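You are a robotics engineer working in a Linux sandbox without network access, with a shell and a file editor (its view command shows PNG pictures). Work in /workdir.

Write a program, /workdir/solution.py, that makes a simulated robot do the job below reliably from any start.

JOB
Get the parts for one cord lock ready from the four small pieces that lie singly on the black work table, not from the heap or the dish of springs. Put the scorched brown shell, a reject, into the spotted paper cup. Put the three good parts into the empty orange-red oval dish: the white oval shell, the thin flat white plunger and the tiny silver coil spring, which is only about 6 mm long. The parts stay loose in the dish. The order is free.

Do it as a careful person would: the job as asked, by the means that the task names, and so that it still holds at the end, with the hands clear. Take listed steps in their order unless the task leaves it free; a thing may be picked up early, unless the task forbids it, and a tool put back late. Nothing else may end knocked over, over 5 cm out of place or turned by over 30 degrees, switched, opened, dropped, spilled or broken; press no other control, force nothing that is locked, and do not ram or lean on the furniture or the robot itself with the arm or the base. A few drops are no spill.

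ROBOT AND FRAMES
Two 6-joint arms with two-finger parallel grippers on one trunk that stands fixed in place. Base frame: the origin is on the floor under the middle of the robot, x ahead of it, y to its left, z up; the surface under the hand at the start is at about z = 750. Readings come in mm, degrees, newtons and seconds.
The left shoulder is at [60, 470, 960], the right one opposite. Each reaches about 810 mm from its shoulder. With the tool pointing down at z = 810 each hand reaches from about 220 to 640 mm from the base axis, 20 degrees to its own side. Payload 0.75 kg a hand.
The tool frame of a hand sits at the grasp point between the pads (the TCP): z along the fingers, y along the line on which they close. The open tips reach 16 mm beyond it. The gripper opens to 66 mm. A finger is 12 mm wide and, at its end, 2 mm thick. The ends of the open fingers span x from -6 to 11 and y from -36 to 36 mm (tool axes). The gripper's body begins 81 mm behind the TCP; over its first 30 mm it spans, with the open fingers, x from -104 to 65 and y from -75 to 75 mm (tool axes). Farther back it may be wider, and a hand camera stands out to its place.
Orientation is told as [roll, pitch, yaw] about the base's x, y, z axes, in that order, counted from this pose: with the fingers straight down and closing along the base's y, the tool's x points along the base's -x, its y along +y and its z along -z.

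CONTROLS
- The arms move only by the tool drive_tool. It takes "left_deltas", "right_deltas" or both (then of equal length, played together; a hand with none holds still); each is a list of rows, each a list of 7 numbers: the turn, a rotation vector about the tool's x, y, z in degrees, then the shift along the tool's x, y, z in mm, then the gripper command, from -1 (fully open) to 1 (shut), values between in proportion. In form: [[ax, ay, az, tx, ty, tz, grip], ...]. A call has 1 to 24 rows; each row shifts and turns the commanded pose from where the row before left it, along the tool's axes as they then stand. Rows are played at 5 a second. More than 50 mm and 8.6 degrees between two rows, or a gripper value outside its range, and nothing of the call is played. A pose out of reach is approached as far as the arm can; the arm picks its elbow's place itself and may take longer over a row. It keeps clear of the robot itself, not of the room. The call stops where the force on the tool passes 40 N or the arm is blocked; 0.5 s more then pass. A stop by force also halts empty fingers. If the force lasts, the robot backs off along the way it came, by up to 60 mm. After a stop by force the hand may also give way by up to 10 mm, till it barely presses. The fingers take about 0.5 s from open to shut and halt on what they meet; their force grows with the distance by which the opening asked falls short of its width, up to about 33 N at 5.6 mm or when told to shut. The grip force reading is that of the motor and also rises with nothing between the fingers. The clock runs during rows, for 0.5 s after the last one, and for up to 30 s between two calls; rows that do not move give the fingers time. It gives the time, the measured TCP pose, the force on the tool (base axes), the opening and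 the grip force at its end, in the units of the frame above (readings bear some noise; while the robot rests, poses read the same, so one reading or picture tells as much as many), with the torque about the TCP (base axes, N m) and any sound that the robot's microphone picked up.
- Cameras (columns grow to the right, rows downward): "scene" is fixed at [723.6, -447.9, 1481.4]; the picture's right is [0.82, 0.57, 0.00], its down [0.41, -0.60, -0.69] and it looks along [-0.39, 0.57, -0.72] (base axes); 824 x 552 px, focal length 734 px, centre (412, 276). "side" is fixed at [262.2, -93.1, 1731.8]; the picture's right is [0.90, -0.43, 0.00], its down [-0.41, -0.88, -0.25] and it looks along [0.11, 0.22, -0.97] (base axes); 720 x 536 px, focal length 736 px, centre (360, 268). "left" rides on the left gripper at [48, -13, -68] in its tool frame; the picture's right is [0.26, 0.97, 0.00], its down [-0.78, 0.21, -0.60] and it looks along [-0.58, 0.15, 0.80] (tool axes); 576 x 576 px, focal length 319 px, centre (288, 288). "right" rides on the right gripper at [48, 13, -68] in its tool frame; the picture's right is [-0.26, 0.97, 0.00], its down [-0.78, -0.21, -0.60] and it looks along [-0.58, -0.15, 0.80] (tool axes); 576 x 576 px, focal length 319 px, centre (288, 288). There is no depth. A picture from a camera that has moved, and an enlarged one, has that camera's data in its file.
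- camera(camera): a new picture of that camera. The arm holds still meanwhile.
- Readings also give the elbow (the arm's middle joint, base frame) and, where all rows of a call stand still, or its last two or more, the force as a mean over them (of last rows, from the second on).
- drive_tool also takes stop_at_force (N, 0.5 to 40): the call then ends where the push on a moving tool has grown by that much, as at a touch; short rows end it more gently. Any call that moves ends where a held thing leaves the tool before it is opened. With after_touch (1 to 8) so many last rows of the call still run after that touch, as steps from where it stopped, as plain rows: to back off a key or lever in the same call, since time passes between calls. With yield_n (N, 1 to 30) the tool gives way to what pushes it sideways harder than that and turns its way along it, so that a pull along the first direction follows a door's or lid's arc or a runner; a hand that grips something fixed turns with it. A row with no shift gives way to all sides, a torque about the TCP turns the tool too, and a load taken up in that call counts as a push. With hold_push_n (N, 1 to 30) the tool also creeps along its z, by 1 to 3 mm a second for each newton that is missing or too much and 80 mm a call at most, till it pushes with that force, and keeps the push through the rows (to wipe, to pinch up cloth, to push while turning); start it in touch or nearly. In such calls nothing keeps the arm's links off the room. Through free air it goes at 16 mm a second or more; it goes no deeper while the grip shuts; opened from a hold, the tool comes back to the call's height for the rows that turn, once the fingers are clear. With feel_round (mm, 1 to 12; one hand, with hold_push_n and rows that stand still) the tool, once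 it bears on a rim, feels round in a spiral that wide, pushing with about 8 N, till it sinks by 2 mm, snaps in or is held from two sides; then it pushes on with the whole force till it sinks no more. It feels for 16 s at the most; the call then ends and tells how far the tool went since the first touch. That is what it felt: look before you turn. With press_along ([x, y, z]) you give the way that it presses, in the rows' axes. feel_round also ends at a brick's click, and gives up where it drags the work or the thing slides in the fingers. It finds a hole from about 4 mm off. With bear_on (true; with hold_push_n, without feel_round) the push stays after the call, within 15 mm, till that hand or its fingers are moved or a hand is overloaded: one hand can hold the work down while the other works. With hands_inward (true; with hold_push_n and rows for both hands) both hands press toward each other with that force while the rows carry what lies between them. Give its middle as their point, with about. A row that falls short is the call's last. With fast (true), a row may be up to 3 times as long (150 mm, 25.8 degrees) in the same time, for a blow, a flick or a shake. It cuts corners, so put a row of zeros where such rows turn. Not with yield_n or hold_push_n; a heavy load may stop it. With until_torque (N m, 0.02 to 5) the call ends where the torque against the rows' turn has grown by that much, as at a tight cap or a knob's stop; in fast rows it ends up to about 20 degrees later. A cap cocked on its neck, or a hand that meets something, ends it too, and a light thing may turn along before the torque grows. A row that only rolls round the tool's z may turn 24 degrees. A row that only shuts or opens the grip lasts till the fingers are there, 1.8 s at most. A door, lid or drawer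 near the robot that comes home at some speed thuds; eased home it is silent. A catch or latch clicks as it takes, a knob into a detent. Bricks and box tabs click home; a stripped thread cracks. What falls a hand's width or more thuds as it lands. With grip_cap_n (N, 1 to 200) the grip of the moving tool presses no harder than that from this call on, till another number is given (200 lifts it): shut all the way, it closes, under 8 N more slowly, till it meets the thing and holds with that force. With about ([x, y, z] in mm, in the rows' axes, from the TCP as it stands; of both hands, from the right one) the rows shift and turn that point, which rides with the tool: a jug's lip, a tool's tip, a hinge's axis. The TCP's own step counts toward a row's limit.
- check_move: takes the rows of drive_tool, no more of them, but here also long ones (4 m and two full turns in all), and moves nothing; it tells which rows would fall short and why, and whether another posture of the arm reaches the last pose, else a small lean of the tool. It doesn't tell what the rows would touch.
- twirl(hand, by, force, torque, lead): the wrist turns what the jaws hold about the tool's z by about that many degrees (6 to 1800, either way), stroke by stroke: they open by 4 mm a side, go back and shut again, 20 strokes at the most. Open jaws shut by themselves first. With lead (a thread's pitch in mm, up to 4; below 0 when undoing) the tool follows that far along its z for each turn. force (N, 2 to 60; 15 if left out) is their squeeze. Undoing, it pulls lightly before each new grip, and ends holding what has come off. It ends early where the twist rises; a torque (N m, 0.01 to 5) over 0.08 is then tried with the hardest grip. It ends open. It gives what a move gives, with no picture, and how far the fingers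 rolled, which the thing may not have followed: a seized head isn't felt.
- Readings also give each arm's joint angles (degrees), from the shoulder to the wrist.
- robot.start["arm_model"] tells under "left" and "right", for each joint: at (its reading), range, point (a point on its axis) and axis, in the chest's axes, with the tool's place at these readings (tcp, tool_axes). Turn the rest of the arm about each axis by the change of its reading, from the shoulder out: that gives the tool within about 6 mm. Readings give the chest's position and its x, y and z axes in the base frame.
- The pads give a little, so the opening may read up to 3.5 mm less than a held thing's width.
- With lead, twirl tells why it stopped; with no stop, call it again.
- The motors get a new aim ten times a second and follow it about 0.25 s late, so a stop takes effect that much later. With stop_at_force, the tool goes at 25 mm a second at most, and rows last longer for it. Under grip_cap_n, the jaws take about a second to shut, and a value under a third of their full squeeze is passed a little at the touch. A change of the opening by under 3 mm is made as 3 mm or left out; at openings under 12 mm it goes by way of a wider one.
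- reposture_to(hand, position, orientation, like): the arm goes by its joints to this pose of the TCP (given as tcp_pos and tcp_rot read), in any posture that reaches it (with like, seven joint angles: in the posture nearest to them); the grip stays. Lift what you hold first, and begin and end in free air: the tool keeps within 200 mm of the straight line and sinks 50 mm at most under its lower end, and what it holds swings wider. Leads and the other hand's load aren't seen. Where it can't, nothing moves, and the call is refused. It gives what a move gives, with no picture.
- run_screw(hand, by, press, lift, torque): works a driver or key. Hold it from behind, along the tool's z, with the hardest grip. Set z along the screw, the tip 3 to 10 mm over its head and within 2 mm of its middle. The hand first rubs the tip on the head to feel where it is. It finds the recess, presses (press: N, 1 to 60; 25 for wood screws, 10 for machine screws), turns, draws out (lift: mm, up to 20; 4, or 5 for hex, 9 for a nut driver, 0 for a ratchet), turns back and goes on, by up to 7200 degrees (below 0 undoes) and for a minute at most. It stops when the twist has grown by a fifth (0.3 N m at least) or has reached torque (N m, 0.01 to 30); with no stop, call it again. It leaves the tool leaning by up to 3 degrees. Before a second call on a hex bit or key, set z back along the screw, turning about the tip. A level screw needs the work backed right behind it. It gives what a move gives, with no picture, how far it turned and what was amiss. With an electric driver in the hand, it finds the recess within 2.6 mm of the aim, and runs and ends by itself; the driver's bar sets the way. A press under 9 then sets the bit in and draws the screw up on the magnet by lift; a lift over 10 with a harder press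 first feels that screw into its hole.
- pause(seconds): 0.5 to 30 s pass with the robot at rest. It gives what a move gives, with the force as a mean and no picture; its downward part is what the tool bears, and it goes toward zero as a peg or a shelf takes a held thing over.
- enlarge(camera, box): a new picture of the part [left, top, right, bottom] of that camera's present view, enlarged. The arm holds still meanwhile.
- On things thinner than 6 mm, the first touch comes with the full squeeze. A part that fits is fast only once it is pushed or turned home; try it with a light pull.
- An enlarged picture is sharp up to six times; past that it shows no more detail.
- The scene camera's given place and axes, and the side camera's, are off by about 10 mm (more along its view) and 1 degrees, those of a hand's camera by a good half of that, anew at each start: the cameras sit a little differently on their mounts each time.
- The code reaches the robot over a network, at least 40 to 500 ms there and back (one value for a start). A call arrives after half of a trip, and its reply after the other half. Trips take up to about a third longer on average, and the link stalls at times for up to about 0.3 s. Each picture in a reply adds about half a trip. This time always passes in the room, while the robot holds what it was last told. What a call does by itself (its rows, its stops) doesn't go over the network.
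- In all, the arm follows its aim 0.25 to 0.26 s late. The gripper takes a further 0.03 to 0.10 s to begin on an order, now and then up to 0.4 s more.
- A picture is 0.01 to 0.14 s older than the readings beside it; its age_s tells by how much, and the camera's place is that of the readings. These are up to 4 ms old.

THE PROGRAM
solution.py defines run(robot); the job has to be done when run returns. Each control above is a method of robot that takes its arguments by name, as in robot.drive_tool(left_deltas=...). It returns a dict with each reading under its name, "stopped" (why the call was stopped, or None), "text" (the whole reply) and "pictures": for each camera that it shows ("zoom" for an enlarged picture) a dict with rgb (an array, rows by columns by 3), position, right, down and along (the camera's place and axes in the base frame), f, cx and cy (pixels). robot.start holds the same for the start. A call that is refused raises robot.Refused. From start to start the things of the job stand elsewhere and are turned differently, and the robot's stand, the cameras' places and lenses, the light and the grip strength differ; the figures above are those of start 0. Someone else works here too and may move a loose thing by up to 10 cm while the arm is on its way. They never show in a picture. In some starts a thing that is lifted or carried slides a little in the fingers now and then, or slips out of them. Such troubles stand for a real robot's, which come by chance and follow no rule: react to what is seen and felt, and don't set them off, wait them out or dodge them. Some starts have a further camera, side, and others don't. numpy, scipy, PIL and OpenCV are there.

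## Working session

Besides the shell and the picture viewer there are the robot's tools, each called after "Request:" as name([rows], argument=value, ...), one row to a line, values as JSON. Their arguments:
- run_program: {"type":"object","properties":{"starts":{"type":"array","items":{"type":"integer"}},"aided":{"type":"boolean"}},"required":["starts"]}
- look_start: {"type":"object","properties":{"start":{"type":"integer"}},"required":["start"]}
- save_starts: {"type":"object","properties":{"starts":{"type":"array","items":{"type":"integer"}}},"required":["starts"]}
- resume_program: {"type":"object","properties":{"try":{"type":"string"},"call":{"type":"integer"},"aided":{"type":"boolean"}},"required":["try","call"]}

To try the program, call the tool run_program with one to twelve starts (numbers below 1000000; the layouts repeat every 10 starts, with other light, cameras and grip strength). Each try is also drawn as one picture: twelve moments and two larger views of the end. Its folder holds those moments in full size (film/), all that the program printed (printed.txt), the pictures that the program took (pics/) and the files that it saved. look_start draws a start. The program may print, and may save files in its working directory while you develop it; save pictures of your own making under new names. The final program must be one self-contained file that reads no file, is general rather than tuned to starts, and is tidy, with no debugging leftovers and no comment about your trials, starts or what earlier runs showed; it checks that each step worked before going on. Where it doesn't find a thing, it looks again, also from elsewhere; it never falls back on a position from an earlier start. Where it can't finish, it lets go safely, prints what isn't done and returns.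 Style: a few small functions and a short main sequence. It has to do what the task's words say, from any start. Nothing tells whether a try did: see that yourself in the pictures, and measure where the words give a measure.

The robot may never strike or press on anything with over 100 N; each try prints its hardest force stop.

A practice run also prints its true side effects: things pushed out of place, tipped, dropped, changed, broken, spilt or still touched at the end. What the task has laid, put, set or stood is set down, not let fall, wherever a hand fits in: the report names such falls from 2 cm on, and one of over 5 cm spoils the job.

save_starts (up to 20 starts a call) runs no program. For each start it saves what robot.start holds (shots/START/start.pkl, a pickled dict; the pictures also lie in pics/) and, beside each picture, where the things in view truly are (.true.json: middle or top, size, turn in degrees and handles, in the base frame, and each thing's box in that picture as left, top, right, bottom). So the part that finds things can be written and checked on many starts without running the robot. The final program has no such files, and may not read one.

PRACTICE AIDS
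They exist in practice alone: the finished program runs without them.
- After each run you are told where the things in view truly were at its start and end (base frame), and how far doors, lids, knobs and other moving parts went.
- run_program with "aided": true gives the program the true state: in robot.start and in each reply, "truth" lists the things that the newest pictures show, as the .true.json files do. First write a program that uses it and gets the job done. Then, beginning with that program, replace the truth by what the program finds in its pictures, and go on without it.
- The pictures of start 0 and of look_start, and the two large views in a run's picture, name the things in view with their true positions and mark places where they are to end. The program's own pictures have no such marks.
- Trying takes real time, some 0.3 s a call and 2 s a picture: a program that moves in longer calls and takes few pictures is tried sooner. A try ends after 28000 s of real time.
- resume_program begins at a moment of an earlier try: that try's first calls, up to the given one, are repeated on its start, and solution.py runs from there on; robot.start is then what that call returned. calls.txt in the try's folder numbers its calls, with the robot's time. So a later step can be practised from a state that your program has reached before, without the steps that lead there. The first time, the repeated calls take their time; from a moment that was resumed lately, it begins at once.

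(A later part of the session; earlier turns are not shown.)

View /workdir/pics/v.png

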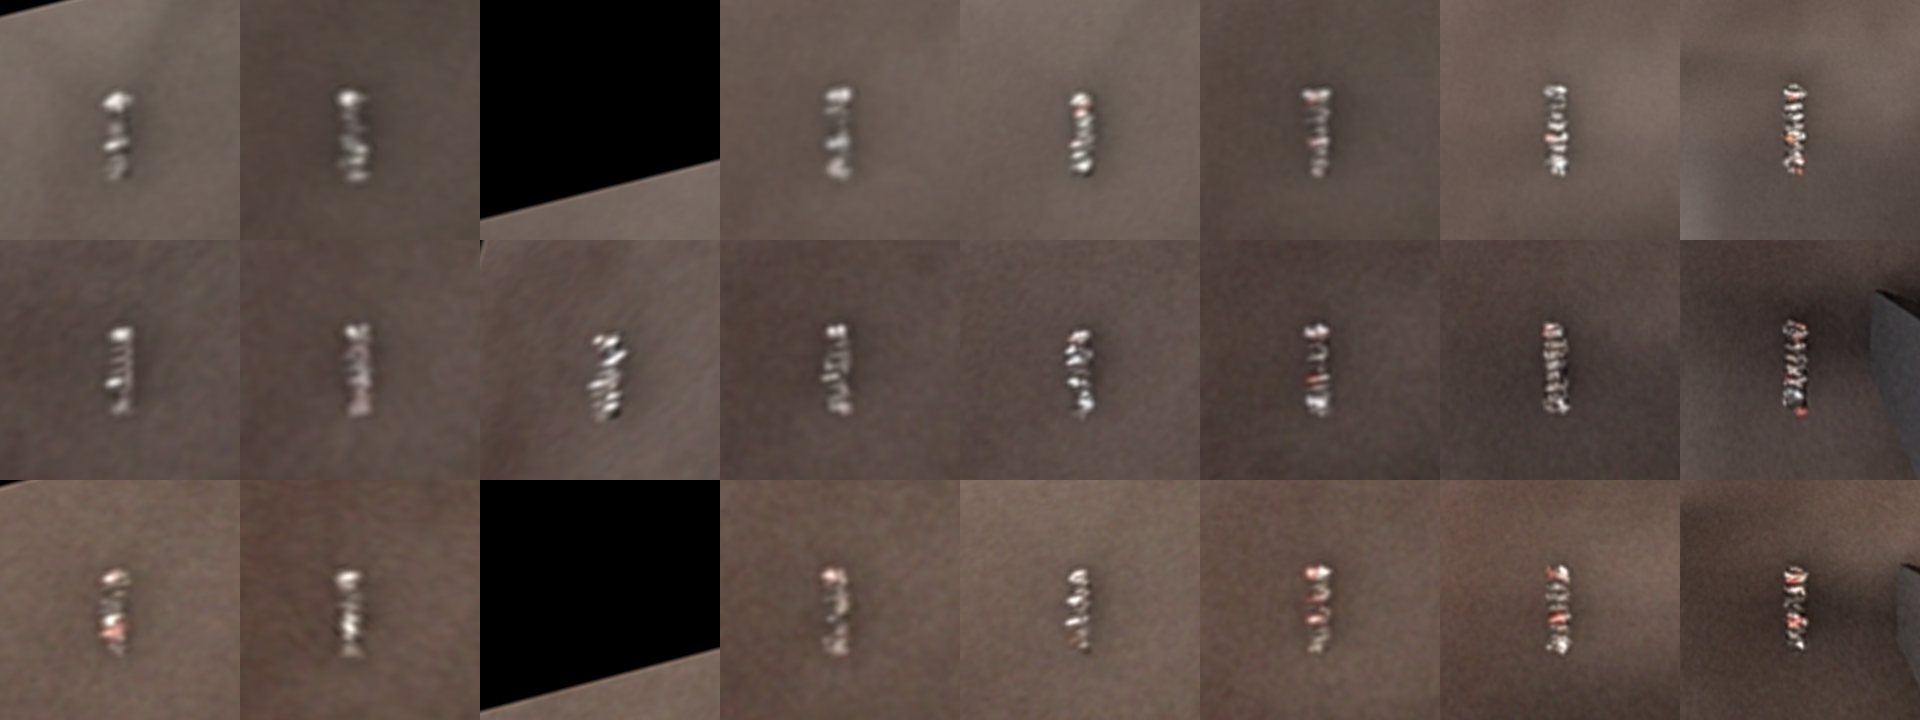

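```bash
cd /workdir && ls && ls dev src runs && cat src/a_head.py
```

```text
camrel.py
dev
mont.py
pics
runs
shots
solution.py
src
start0
summ.py
dev:
base.py
col.py
e1.py
e2.py
e3.py
fit1.py
fit2.py
obs.pkl
pose_err.py
sheet.py
shelf.py
spr.py
tv.py

runs:
002_start0
003_start6
004_start0
004_start5
004_start6

src:
a_head.py
b_vision.py
"""Sort the four loose pieces of a cord lock: good parts into the dish, the reject into the cup.

Each arm first learns from its own camera how its readings are off. It then takes a piece under
that camera's guidance, with its fingertips on the table, and sets it down where it belongs.
Lengths are in mm, angles in degrees, places in the base frame.
"""
from collections import namedtuple

import cv2
import numpy as np
from scipy import ndimage
from scipy.optimize import least_squares
from scipy.spatial.transform import Rotation

TABLE = 750.0
WORK_MIDDLE, WORK_HALF = np.array([430.0, 20.0]), 330.0
THICKNESS = {"reject": 7.0, "shell": 7.0, "plunger": 3.0, "spring": 3.0}
DISH_AXES, DISH_HEIGHT, DISH_FLOOR = np.array([117.0, 69.0]), 27.0, 3.0
CUP_RIM, CUP_FOOT, CUP_HEIGHT = 35.5, 25.5, 75.0

UP = np.array([0.0, 0.0, 1.0])
DOWN = np.diag([-1.0, 1.0, -1.0])
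TIP = np.array([3.0, 0.0, 16.0])  # the point between the finger ends, in the tool's axes
TIP_HALF = 5.5
FULL_OPENING = 66.0
BEARINGS = np.arange(0.0, 180.0, 3.0)

Piece = namedtuple("Piece", "name xy widths in_dish strength")  # widths: one for each of BEARINGS
Dish = namedtuple("Dish", "xy angle score")
Cup = namedtuple("Cup", "xy score")


class Trouble(Exception):
    """A step did not work out."""


# ---------------------------------------------------------------- geometry

def turn(vector):
    return Rotation.from_rotvec(vector, degrees=True).as_matrix()


def heading(angle):
    return np.stack([np.cos(np.radians(angle)), np.sin(np.radians(angle))], -1)


def at_height(xy, height):
    """The points that lie so high over the table."""
    xy = np.asarray(xy, float)
    return np.concatenate([xy, np.full(xy.shape[:-1] + (1,), TABLE + height)], -1)


def apart(a, b):
    return np.linalg.norm(np.asarray(a)[..., :2] - np.asarray(b)[..., :2], axis=-1)


def attitude(aim):
    """The tool's axes for an aim: (lean of the tip toward x, lean toward y, yaw)."""
    aim = np.asarray(aim, float)
    lean = np.stack([aim[..., 1], -aim[..., 0], 0 * aim[..., 0]], -1)
    return turn(lean) @ turn(aim[..., 2:] * UP) @ DOWN


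def finger(opening, side, back):
    """Corners of a finger's cross-sections that far back from its end, counted from TIP."""
    corners = []
    for b in back:
        for x in (-TIP_HALF - 0.38 * min(b, 72), TIP_HALF + 0.19 * b + 8 * (b > 60)):
            for y in (0.1 * b, min(1.8 + 0.46 * b, 28)):
                corners.append([x, side * (opening / 2 + y), -b])
    return np.array(corners)
```

```bash
cd /workdir && cat src/b_vision.py
```

```text
# ---------------------------------------------------------------- seeing

class View:
    """A picture with its camera's pose; `free` marks the pixels that no finger covers."""

    def __init__(self, picture, pose=None):
        self.rgb, self.f = np.ascontiguousarray(picture["rgb"]), picture["f"]
        self.centre = np.array([picture["cx"], picture["cy"]]) - 0.5
        self.position, self.axes = pose or camera_pose(picture)
        self.free = np.ones(self.rgb.shape[:2], np.uint8)

    def pixel(self, points):
        seen = (points - self.position) @ self.axes
        return self.centre + self.f * seen[..., :2] / np.maximum(seen[..., 2:], 1e-3)

    def hide(self, points, margin):
        hull = cv2.convexHull(np.clip(self.pixel(points), -9000, 9000).astype(np.int32))
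        cv2.fillPoly(self.free, [hull], 0)
        cv2.polylines(self.free, [hull], True, 0, int(2 * margin * self.f / 95) + 1)

    def sample(self, image, points):
        """The image's values at a grid of points, and where these are in plain view."""
        uv = np.clip(self.pixel(points), -9, 9000).astype(np.float32)
        return (cv2.remap(image, uv, None, cv2.INTER_LINEAR, borderMode=cv2.BORDER_REPLICATE),
                cv2.remap(self.free, uv, None, cv2.INTER_NEAREST) > 0)

    def from_above(self, middle, half, step, height):
        """A square of the level plane at that height: its picture, its seen part and its places."""
        xy = grid(middle, half, step)
        return (*self.sample(self.rgb, at_height(xy, height)), xy)


def camera_pose(picture):
    axes = np.column_stack([picture[name] for name in ("right", "down", "along")])
    return np.array(picture["position"], float), axes


def grid(middle, half, step):
    line = np.arange(-half, half + step / 2, step)
    return np.stack(np.meshgrid(middle[0] + line, middle[1] + line, indexing="ij"), -1)


def is_orange(rgb):
    red, green, blue = np.moveaxis(rgb.astype(float), -1, 0)
    return (red > 110) & (red - green > 0.2 * red + 8) & (red - blue > 0.22 * red + 8) & (green - blue < 0.22 * red)


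def disc(radius):
    return cv2.getStructuringElement(cv2.MORPH_ELLIPSE, (2 * max(1, round(radius)) + 1,) * 2)


def median(image, size):
    return cv2.medianBlur(image, 2 * round(size / 2) + 1).astype(np.float32)


def lone_blobs(mask, seen, step, least, most):
    """The mask's patches of that area that are wholly in view: (window, patch, ring round it)."""
    count, labels, stats, _ = cv2.connectedComponentsWithStats(mask.astype(np.uint8))
    pad = round(7 / step)
    for i in range(1, count):
        left, top, width, height, area = stats[i]
        if not least < area * step ** 2 < most or max(width, height) * step > 40:
            continue
        window = np.s_[max(top - pad, 0):top + height + pad, max(left - pad, 0):left + width + pad]
        patch = ndimage.binary_fill_holes(labels[window] == i)
        distance = ndimage.distance_transform_edt(~patch) * step
        ring = (distance > 2.5) & (distance < 6) & seen[window]
        if seen[window][distance < 0.8].all() and ring.sum() * step ** 2 > 40 and mask[window][ring].mean() < 0.15:
            yield window, patch, ring


def outline(view, xy, thickness):
    """Middle and widths of a flat thing whose silhouette covers these places, 2 mm over the table."""
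    rise = view.position[2] - TABLE
    xy = view.position[:2] + (xy - view.position[:2]) * (rise - thickness / 2) / (rise - 2)
    along = xy @ heading(BEARINGS).T
    low, high = along.min(0), along.max(0)
    middle = np.linalg.lstsq(heading(BEARINGS), (low + high) / 2, rcond=None)[0]
    flank = 0.6 * thickness * np.abs(heading(BEARINGS) @ (middle - view.position[:2])) / rise
    return middle, high - low - flank


def plastic_pieces(view, rgb, seen, xy, step):
    """Shells and plungers: patches brighter or browner than what they lie on."""
    ground = cv2.resize(median(np.ascontiguousarray(rgb[::4, ::4]), 12 / step), rgb.shape[1::-1])
    rise = cv2.GaussianBlur(rgb, (0, 0), 0.8) - ground
    bright = (rise > np.minimum(0.42 * ground + 14, 0.4 * (255 - ground) + 14)).any(-1)
    brown = (rise[..., 0] - rise[..., 2] > 28) & (rise[..., 1] - rise[..., 2] > 12)
    mask = cv2.morphologyEx(((bright | brown) & seen).astype(np.uint8), cv2.MORPH_CLOSE, disc(1 / step))
    for window, patch, ring in lone_blobs(mask, seen, step, 100, 620):
        red, green, blue = np.median(rgb[window][patch & (mask[window] > 0)], 0)
        around = np.median(rgb[window][ring], 0)
        in_dish = bool(is_orange(around))
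        widths = outline(view, xy[window][patch], 5)[1]
        if red - blue > 0.33 * red and green - blue > 0.1 * red:
            name = "reject"
        elif green > around[1] + 25 and red - blue < 0.25 * red:
            name = "plunger" if widths[(widths.argmin() + 30) % 60] < 20 else "shell"
        else:
            continue
        middle, widths = outline(view, xy[window][patch], THICKNESS[name])
        fill = patch.sum() * step ** 2 / (widths.min() * widths[(widths.argmin() + 30) % 60])
        if 12 < widths.min() < 21.5 and 17 < widths.max() < 29 and fill > 0.6:
            yield Piece(name, middle, widths, in_dish, 1.0)


def springs(view, rgb, seen, xy, step):
    """Springs: short streaks of fine glitter on a smooth ground."""
    grey = rgb.mean(-1).astype(np.uint8)
    ground = median(grey, 9 / step)
    glitter = cv2.GaussianBlur(np.abs(grey - ground) / (ground + 25), (0, 0), 0.7 / step)
    mask = (glitter > 0.045 + 1.5 * np.median(glitter[seen])) & seen
    for window, patch, ring in lone_blobs(mask, seen, step, 8, 130):
        strength = np.percentile(glitter[window][patch], 90)
        core = patch & (glitter[window] > 0.4 * strength)
        middle, widths = outline(view, xy[window][core], THICKNESS["spring"])
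        calm = np.percentile(glitter[window][ring], 90)
        if widths.min() < 6.5 and 5 < widths.max() < 17 and widths.max() > 1.6 * widths.min() and strength > 3 * calm:
            yield Piece("spring", middle, widths, bool(is_orange(np.median(rgb[window][ring], 0))), strength / calm)


def find_pieces(view, middle=WORK_MIDDLE, half=WORK_HALF):
    step = float(np.clip(half / 300, 0.2, 0.5))
    rgb, seen, xy = view.from_above(middle, half, step, 2)
    if not seen.any():
        return []
    rgb[~seen] = np.median(rgb[seen], 0)
    plastic = list(plastic_pieces(view, rgb, seen, xy, step))
    return plastic + [s for s in springs(view, rgb, seen, xy, step) if all(apart(s.xy, p.xy) > 16 for p in plastic)]


def dish_radius(xy, dish):
    """1 on the dish's rim, 0 at its middle."""
    own = (xy - dish.xy) @ heading([dish.angle, dish.angle + 90]).T
    return np.linalg.norm(own / DISH_AXES, axis=-1)


def find_dish(view, middle=WORK_MIDDLE, half=WORK_HALF):
    """The oval that best covers the orange; its score is about the share of it that is in view."""
    rgb, seen, xy = view.from_above(middle, half, 3, DISH_HEIGHT)
    orange = (is_orange(rgb) & seen).astype(np.float32)
    best = Dish(middle, 0, 0)
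    for angle in range(0, 180, 6):
        radius = dish_radius(grid((0, 0), 150, 3), Dish(np.zeros(2), angle, 0))
        inside, around = (radius < 1).astype(np.float32), ((radius >= 1) & (radius < 1.28)).astype(np.float32)
        score = (cv2.filter2D(orange, -1, 1.5 * inside - 2 * around, borderType=cv2.BORDER_CONSTANT)
                 - cv2.filter2D(seen.astype(np.float32), -1, 0.5 * inside, borderType=cv2.BORDER_CONSTANT))
        peak = np.unravel_index(score.argmax(), score.shape)
        best = max(best, Dish(xy[peak], angle, score[peak] / inside.sum()), key=lambda dish: dish.score)
    return best


def cup_evidence(view, xy):
    """For each place of a grid: how well a cup there would explain the picture's edges, up to 1."""
    pale = np.log(cv2.GaussianBlur(view.rgb[..., 1:].mean(-1).astype(np.float32), (0, 0), 0.8) + 25)
    away = xy - view.position[:2]
    total, count = np.zeros(xy.shape[:2]), np.zeros(xy.shape[:2])
    for out in heading(np.arange(0, 360, 10)):
        inner, seen_inner = view.sample(pale, at_height(xy + (CUP_RIM - 1.5) * out, CUP_HEIGHT))
        outer, seen_outer = view.sample(pale, at_height(xy + (CUP_RIM + 1.5) * out, CUP_HEIGHT))
        wall_shows = -(away @ out) - CUP_RIM > 0.1 * (view.position[2] - TABLE - CUP_HEIGHT)
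        step = np.where(wall_shows, np.abs(inner - outer), inner - outer)
        seen = seen_inner & seen_outer
        total += seen * np.clip(step / np.where(wall_shows, 0.2, 0.5), -0.3, 1)
        count += seen
    return total / np.maximum(count, 18)


def find_cup(views, middle=WORK_MIDDLE, half=WORK_HALF):
    for reach, step in ((half, 2), (4, 0.4)):
        xy = grid(middle, reach, step)
        score = np.mean([cup_evidence(view, xy) for view in views], 0)
        peak = np.unravel_index(score.argmax(), score.shape)
        middle = xy[peak]
    return Cup(middle, score[peak])
```

```bash
cd /workdir && cat dev/base.py && cat dev/e3.py && cat dev/fit1.py && cat dev/fit2.py
```

```text
import numpy as np, cv2, pickle
from scipy.spatial.transform import Rotation as Rot
np.set_printoptions(precision=1,suppress=True,linewidth=200)
DOWN=np.diag([-1.,1,-1])
def rot_of(e): return Rot.from_euler('xyz',e,degrees=True).as_matrix()@DOWN
def eul(R): return Rot.from_matrix(R@DOWN).as_euler('xyz',degrees=True)
LOG=[]
class Arm:
    def __init__(s,robot,h):
        s.robot,s.h=robot,h; s.take(robot.start); s.cp,s.cR=s.p.copy(),s.R.copy(); s.g=-1
    def take(s,r):
        s.r=r; s.p=np.array(r[s.h+'_tcp_pos']); s.R=rot_of(r[s.h+'_tcp_rot']); s.f=np.array(r[s.h+'_force']); s.w=r[s.h+'_gripper_width']
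    def rows(s,p,R,g,step=30,hold=0):
        rv=Rot.from_matrix(s.cR.T@R).as_rotvec(degrees=True)
        n=int(max(1,np.ceil(np.linalg.norm(p-s.cp)/step),np.ceil(np.linalg.norm(rv)/7)))
        rows=[];Rc=s.cR
        for i in range(n):
            rows.append([*(rv/n),*(Rc.T@(p-s.cp)/n),g]); Rc=Rc@Rot.from_rotvec(rv/n,degrees=True).as_matrix()
        return [[float(v) for v in r] for r in rows]+[[0,0,0,0,0,0,g]]*hold
    def go(s,p=None,R=None,g=None,step=30,hold=0,tag='',**kw):
        p=s.cp if p is None else np.array(p,float); R=s.cR if R is None else R; g=s.g if g is None else g
        r=s.robot.drive_tool(**{s.h+'_deltas':s.rows(p,R,g,step,hold)},**kw)
        s.cp,s.cR,s.g=p,R,g; s.take(r)
        print(tag,'t',r['time'],'cmd',p,eul(R),'got',s.p,eul(s.R),'err',s.p-p,'f',s.f,'w',s.w,r[s.h+'_finger_force'],r['stopped'],list(r['pictures']))
        LOG.append((tag,s.h,p,R,g,r))
        return r
def proj(pic,P):
    d=np.array(P)-pic['position']; z=d@pic['along']
    return np.array([pic['cx']+pic['f']*(d@pic['right'])/z,pic['cy']+pic['f']*(d@pic['down'])/z])
def lean(p,h,yaw=0,pitch=0,reach=585):
    sh=np.array([60,470 if h=='left' else -470,960.])
    d=(np.array(p)-sh)*[1,1,0]; d/=np.linalg.norm(d); ax=np.cross([0,0,-1],d)
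    for a in range(0,60):
        R=Rot.from_rotvec(ax*a,degrees=True).as_matrix()@rot_of([0,-pitch,yaw])
        if np.linalg.norm(p-200*R[:,2]-sh)<reach: break
    return R
def snap(robot,arm,tag,box=None):
    r=robot.camera(camera=arm.h) if box is None else robot.enlarge(camera=arm.h,box=box)
    r=dict(r); r['pictures']={k:{a:(b if a!='rgb' else cv2.imencode('.png',b)[1]) for a,b in v.items()} for k,v in r['pictures'].items()}
    LOG.append(('pic:'+tag,arm.h,arm.cp,arm.cR,arm.g,r)); return r
def run(robot):
    T={t['name']:np.array(t['centre']) for t in robot.start['truth']} if isinstance(robot.start['truth'],list) else print(robot.start['truth'])
    T['spring']=T['cord lock plunger']+[-2,110,0]
    a=Arm(robot,'left'); b=Arm(robot,'right')
    b.go([300,-330,1000],DOWN)
    D=T['orange dish']
    p=np.array([D[0]-45,D[1]-10,850]); a.go(p+[0,0,100],lean(p,'left')); a.go(p,g=-0.2,hold=2)
    snap(robot,a,'cal',[190,140,390,340]); a.go(g=0.6,hold=2); snap(robot,a,'cal',[190,140,390,340]); a.go(g=-1,hold=2); snap(robot,a,'cal',[140,110,440,410])
    a.go(p+[0,0,100])
    for p,yaw,pitch in [([290,90,980],0,0),([290,-20,980],0,0),([290,200,980],0,0),([290,90,980],0,25),([400,90,980],0,0),([400,90,980],-40,0),([330,90,980],-80,10),([330,20,980],40,0),([440,90,980],0,-20),([300,60,930],-20,15)]:
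        p=np.array(p,float); a.go(p,lean(p,'left',yaw,pitch),hold=1); snap(robot,a,'survey')
    for n in ['cord lock plunger','spring','cord lock shell','scorched reject shell']:
        p=T[n]*[1,1,0]+[0,0,766]; R=lean(p,'left',0 if 'scor' not in n else -45)
        a.go(p+[0,0,160],R,g=-1,hold=1); snap(robot,a,n)
        a.go(p+[25,40,130],hold=1); snap(robot,a,n)
        a.go(p+[0,0,90],hold=1); snap(robot,a,n)
        a.go(p+[0,0,30],g=-0.2,hold=1); snap(robot,a,n)
        for i in range(14):
            a.go(a.cp+[0,0,-4 if i else -20],tag='down')
            if a.p[2]-a.cp[2]>13: break
        snap(robot,a,n+' touch')
        a.go(p+[0,0,160])
    pickle.dump((LOG,robot.start['arm_model'],T),open('log.pkl','wb'))
import pickle, sys, numpy as np
sys.path.insert(0,'dev')
from base import *
from scipy.optimize import least_squares
np.set_printoptions(precision=2,suppress=True,linewidth=200)
def fk(model,q):
    R=np.eye(3); t=np.zeros(3)
    for i in range(7):
        ax=np.array(model['axis'][i]); pt=np.array(model['point'][i])
        if not ax.any(): continue
        Q=Rot.from_rotvec(ax/np.linalg.norm(ax)*(q[i]-model['at'][i]),degrees=True).as_matrix()
        t=t+R@(pt-Q@pt); R=R@Q
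    return R@np.array(model['tcp'])+t+[0,0,960], R@np.array(model['tool_axes']).T
if __name__=='__main__':
  for s in (6,0,5):
    L,M,T=pickle.load(open(f'runs/004_start{s}/log.pkl','rb')); M=M['left']
    obs=[]
    for tag,h,cp,cR,g,r in L:
        if h!='left': continue
        if not tag.startswith('pic'): last=r; continue
        if 'left_tcp_pos' in r: last=r
        pic=list(r['pictures'].values())[0]
        if pic['f']>400: continue
        p,R=np.array(last['left_tcp_pos']),rot_of(last['left_tcp_rot'])
        fp,fR=fk(M,last['left_joint angles'])
        C=np.array([pic['right'],pic['down'],pic['along']]).T
        for t in r['truth']:
            if 'box' in t or 'boxes' in t:
                if not any(k in t['name'] for k in ('reject','lock','small spring','button','switch')): continue
                b=t['box']
                if min(b)<=0 or max(b)>=575 or 'touch' in tag: continue
                if b[1]>190 and not 200<b[0]<330: continue
                obs.append((tag,np.array(last['left_joint angles']),p,R,fp,fR,R.T@(pic['position']-p),R.T@C,np.array(t['centre']),np.array([b[0]+b[2],b[1]+b[3]])/2))
    print(s,len(obs),[k for k in r][:6],'fk-read',np.abs([o[4]-o[2] for o in obs]).max(0), 'mount',np.mean([o[6] for o in obs],0),np.std([o[6] for o in obs],0))
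    def res(x,mode):
        out=[]
        for tag,q,p,R,fp,fR,cm,Cm,P,u in obs:
            if mode!='mount':
                p2,R2=fk(M,q+np.insert(x[6:12],2,0)); p=p+p2-fp; R=R2@fR.T@R
            if mode=='base': p=p+x[12:15]
            c=p+R@(cm+x[:3]); C=R@Rot.from_rotvec(x[3:6],degrees=True).as_matrix()@Cm
            d=C.T@(P-c); out+=list(288+319.2*d[:2]/d[2]-u)
        return np.r_[out,x*0.02]
    for mode in ('mount','joints','base'):
        f=least_squares(res,np.zeros(15),args=(mode,),loss='soft_l1')
        e=f.fun[:-15]; print(mode,f.x,'med',np.median(np.abs(e)).round(2),'rms',e.std().round(2))
import pickle, sys, numpy as np
sys.path.insert(0,'dev')
from base import *
from fit1 import fk
from scipy.optimize import least_squares
from scipy import ndimage as ndi
np.set_printoptions(precision=2,suppress=True,linewidth=200)
def rect(pic,rgb,c,half,res,z):
    n=int(2*half/res); g=(np.arange(n)-n/2+.5)*res
    X,Y=np.meshgrid(c[0]+g,c[1]+g,indexing='ij')
    d=np.stack([X,Y,X*0+z],-1)-pic['position']; zz=d@pic['along']
    u=pic['cx']-.5+pic['f']*(d@pic['right'])/zz; v=pic['cy']-.5+pic['f']*(d@pic['down'])/zz
    ok=(zz>0)&(u>0)&(v>0)&(u<rgb.shape[1]-1)&(v<rgb.shape[0]-1)
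    return cv2.remap(rgb,u.astype('f4'),v.astype('f4'),cv2.INTER_LINEAR),ok,X,Y
def find(pic,rgb,P,kind):
    im,ok,X,Y=rect(pic,rgb,P,60,.4,P[2])
    if ok.mean()<.2: return
    V=im.max(2).astype('f4'); bg=cv2.medianBlur(im.max(2),121).astype('f4')
    m=ndi.binary_fill_holes((V>bg*1.5+15)&ok)
    lab,n=ndi.label(m)
    for i in range(1,n+1):
        b=lab==i; a=b.sum()*.16
        if not (150<a<650) or (ndi.binary_dilation(b,iterations=8)&~ok).any(): continue
        pts=np.c_[X[b],Y[b]].astype('f4'); (c,(w,h),_)=cv2.minAreaRect(pts)
        if max(w,h)>32 or min(w,h)<(14 if kind=='p' else 15.5) or (kind!='p' and max(w,h)<22): continue
        col=np.median(im[b],0); brown=(col[0]-col[2])/col[0]>.25
        if brown!=(kind=='r'): continue
        return proj(pic,[c[0],c[1],P[2]])
ALL={}
for s in (6,0,5):
    L,M,T=pickle.load(open(f'runs/004_start{s}/log.pkl','rb')); M=M['left']
    obs=[]
    for tag,h,cp,cR,g,r in L:
        if h!='left': continue
        if not tag.startswith('pic'): last=r; continue
        pic=list(r['pictures'].values())[0]
        if pic['f']>400 or ('touch' in tag and 'plunger' in tag): continue
        rgb=cv2.imdecode(pic['rgb'],1)
        p,R=np.array(last['left_tcp_pos']),rot_of(last['left_tcp_rot'])
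        fp,fR=fk(M,last['left_joint angles'])
        C=np.array([pic['right'],pic['down'],pic['along']]).T
        for t in r['truth']:
            k={'scorched reject shell':'r','cord lock shell':'s','cord lock plunger':'p'}.get(t['name'])
            if not k: continue
            P=np.array(t['centre']); P[2]=751.5 if k=='p' else 753.5
            u=find(pic,rgb,P,k)
            if u is not None: obs.append((tag,np.array(last['left_joint angles']),p,R,fp,fR,R.T@(pic['position']-p),R.T@C,P,u))
    print(s,len(obs),'fk-read',np.abs([o[4]-o[2] for o in obs]).max(0), 'mount',np.median([o[6] for o in obs],0),np.std([o[6] for o in obs],0))
    def res(x,mode):
        out=[]
        for tag,q,p,R,fp,fR,cm,Cm,P,u in obs:
            if mode in('joints','base','jrot'):
                p2,R2=fk(M,q+np.insert(x[6:12],2,0)); R=R2@fR.T@R
                if mode!='jrot': p=p+p2-fp
            if mode in('base','jrot','world'): p=p+x[12:15]
            if mode=='world': R=Rot.from_rotvec(x[6:9],degrees=True).as_matrix()@R
            c=p+R@(cm+x[:3]); C=R@Rot.from_rotvec(x[3:6],degrees=True).as_matrix()@Cm
            d=C.T@(P-c); out+=list(288+319.2*d[:2]/d[2]-u)
        return np.r_[out,x*0.05]
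    for mode in ('mount','world','joints','base','jrot'):
        f=least_squares(res,np.zeros(15),args=(mode,),loss='soft_l1',x_scale=1,diff_step=None)
        e=f.fun[:-15]; print(mode,f.x,'med',np.median(np.abs(e)).round(2),'rms',e.std().round(2))
    ALL[s]=obs
pickle.dump(ALL,open('dev/obs.pkl','wb'))
```

```bash
cd /workdir && cat dev/shelf.py; cat dev/sheet.py; cat dev/tv.py; cat shots/0/pics/000_scene.true.json | head -c 5000
```

```text
import pickle
exec(open('src/a_head.py').read()+open('src/b_vision.py').read())
from sheet import sheet
ims=[]
for s,cam in ((6,'scene'),(1,'scene'),(2,'scene'),(5,'side'),(7,'side'),(3,'scene')):
    d=pickle.load(open(f'shots/{s}/start.pkl','rb')); v=View(d['pictures'][cam]); im=(255*(v.rgb[...,::-1]/255)**.6).astype('uint8').copy()
    for x,z,c in ((170,833,(0,255,0)),(170,793,(0,255,255))):
        for y in range(-600,601,40):
            u=v.pixel(np.array([x,y,z*1.])); 
            if abs(u).max()<2000: cv2.circle(im,(int(u[0]),int(u[1])),2,c,-1)
    ims.append(cv2.resize(im,(600,400)))
cv2.imwrite('pics/v.png',np.vstack([np.hstack(ims[:3]),np.hstack(ims[3:])]))
import sys,cv2,numpy as np,glob,os
def sheet(files,n,size,out='pics/v.png'):
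    ims=[]
    for f in files:
        im=cv2.imread(f) if isinstance(f,str) else f
        k=size/max(im.shape[:2]); im=cv2.resize(im,None,fx=k,fy=k,interpolation=cv2.INTER_AREA)
        im=np.pad(im,((0,size-im.shape[0]),(0,size-im.shape[1]),(0,0)))
        if isinstance(f,str): cv2.putText(im,os.path.basename(f)[:-4],(3,size-5),0,0.45,(0,255,255),1)
        ims.append(im)
    while len(ims)%n: ims.append(ims[0]*0)
    cv2.imwrite(out,np.vstack([np.hstack(ims[i:i+n]) for i in range(0,len(ims),n)]))
if __name__=='__main__': sheet(sys.argv[3:],int(sys.argv[1]),int(sys.argv[2]))
import pickle,json,glob,sys,time,os
exec(open('src/a_head.py').read()+open('src/b_vision.py').read())
np.set_printoptions(precision=0,suppress=True,linewidth=200)
NM={'scorched reject shell':'reject','cord lock shell':'shell','cord lock plunger':'plunger','orange dish':'dish','spotted paper cup':'cup'}
from collections import Counter
cnt=Counter()
for s in sorted(int(x) for x in os.listdir('shots'))[int(sys.argv[1]):int(sys.argv[2])]:
    d=pickle.load(open(f'shots/{s}/start.pkl','rb'))
    T={}
    for f in glob.glob(f'shots/{s}/pics/*.true.json'):
        for t in json.load(open(f))['things']:
            if t['name'] in NM: T[NM[t['name']]]=np.array(t['centre'][:2])
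    T['spring']=T['plunger']+[-1,110]
    out=f'{s}:'
    for cam,pic in d['pictures'].items():
        v=View(pic); t0=time.time()
        if cam in('left','right'):
            R=Rotation.from_euler('xyz',d[cam+'_tcp_rot'],degrees=True).as_matrix()@DOWN
            for side in(-1,1): v.hide(d[cam+'_tcp_pos']+(TIP+finger(66,side,(0,52,72)))@R.T,8)
        ps=find_pieces(v); dish=find_dish(v); cup=find_cup([v])
        out+=f' | {cam[:2]} '+''.join(p.name[:2]+('' if apart(p.xy,T[p.name])<45 else f'!{p.xy}{p.strength:.0f}')+' ' for p in ps)+f'D{dish.score:.2f}{"!" if apart(dish.xy,T["dish"])>45 else ""} C{cup.score:.2f}{"!" if apart(cup.xy,T["cup"])>45 else ""}'
    print(out,round(time.time()-t0,1))
{"time_s": 0.0, "things": [{"name": "scorched reject shell", "centre": [550.0, 30.0, 754.0], "size": [23.0, 7.0, 17.0], "yaw": 90.0, "tilt": 90, "foot_top_z": [750.0, 757.0], "box": [488, 392, 505, 410]}, {"name": "spotted paper cup", "centre": [600.0, 116.0, 788.0], "size": [72.0, 70.0, 75.0], "yaw": -15.0, "tilt": 0, "foot_top_z": [750.0, 825.0], "box": [544, 312, 607, 391]}, {"name": "cord lock shell", "centre": [370.0, 120.0, 754.0], "size": [24.0, 7.0, 17.0], "yaw": 180.0, "tilt": 90, "foot_top_z": [750.0, 757.0], "box": [404, 286, 421, 299]}, {"name": "orange dish", "centre": [426.0, -56.0, 763.0], "size": [234.0, 138.0, 27.0], "yaw": -89.0, "tilt": 0, "foot_top_z": [750.0, 777.0], "box": [291, 323, 442, 473]}, {"name": "cord lock plunger", "centre": [290.0, -110.0, 752.0], "size": [16.0, 3.0, 16.0], "yaw": 0.0, "tilt": 90, "foot_top_z": [750.0, 753.0], "box": [245, 372, 262, 387]}, {"name": "bench scale tare button", "centre": [534.0, -185.0, 769.0], "handles": [[534.0, -185.0, 771.0]], "moves": "slides", "axis": [0.0, 0.0, -1.0], "now": -0.0, "shut_open": [0.0, 2.0],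 "box": [373, 522, 391, 539]}, {"name": "bench scale", "centre": [620.0, -130.0, 759.0], "size": [170.0, 220.0, 18.0], "yaw": -90.0, "tilt": 0, "foot_top_z": [750.0, 768.0], "box": [353, 429, 609, 552]}, {"name": "parts scoop", "centre": [598.0, -262.0, 771.0], "size": [219.0, 75.0, 41.0], "yaw": 180.0, "tilt": 0, "foot_top_z": [750.0, 791.0], "handles": [[533.0, -263.0, 775.0]]}]}
```

View /workdir/start0/pics/000_scene.png

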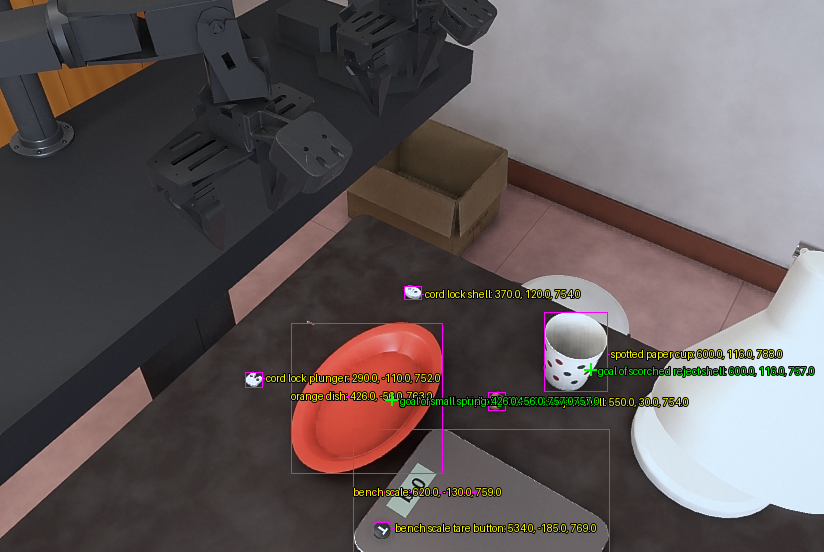

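```bash
cd /workdir && sed -i '/from sheet import sheet/d' dev/shelf.py && python3 dev/shelf.py && echo ok
```

```text
ok
```

View /workdir/pics/v.png

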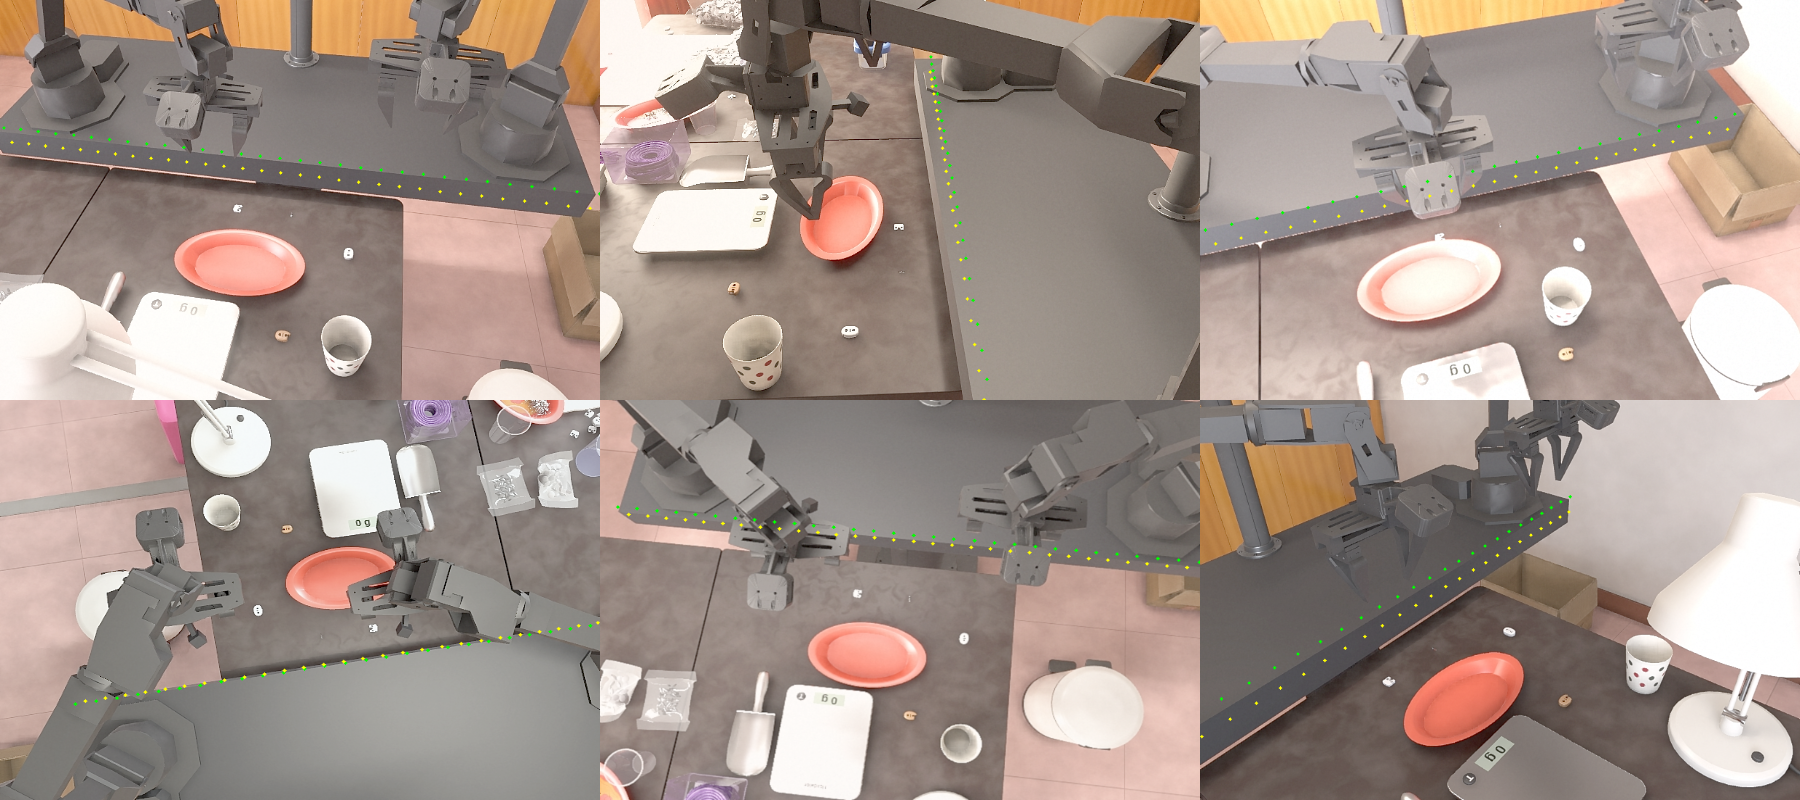

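```bash
cd /workdir && ls runs/004_start0/pics | head -12; python3 dev/sheet.py 3 480 $(ls runs/004_start0/pics/*zoom*.png | head -3) $(ls runs/004_start5/pics/*zoom*.png | head -3) $(ls runs/004_start6/pics/*zoom*.png | head -3)
```

```text
000_left.json
000_left.png
000_right.json
000_right.png
000_scene.json
000_scene.png
000_side.json
000_side.png
005_zoom.json
005_zoom.png
007_zoom.json
007_zoom.png
```

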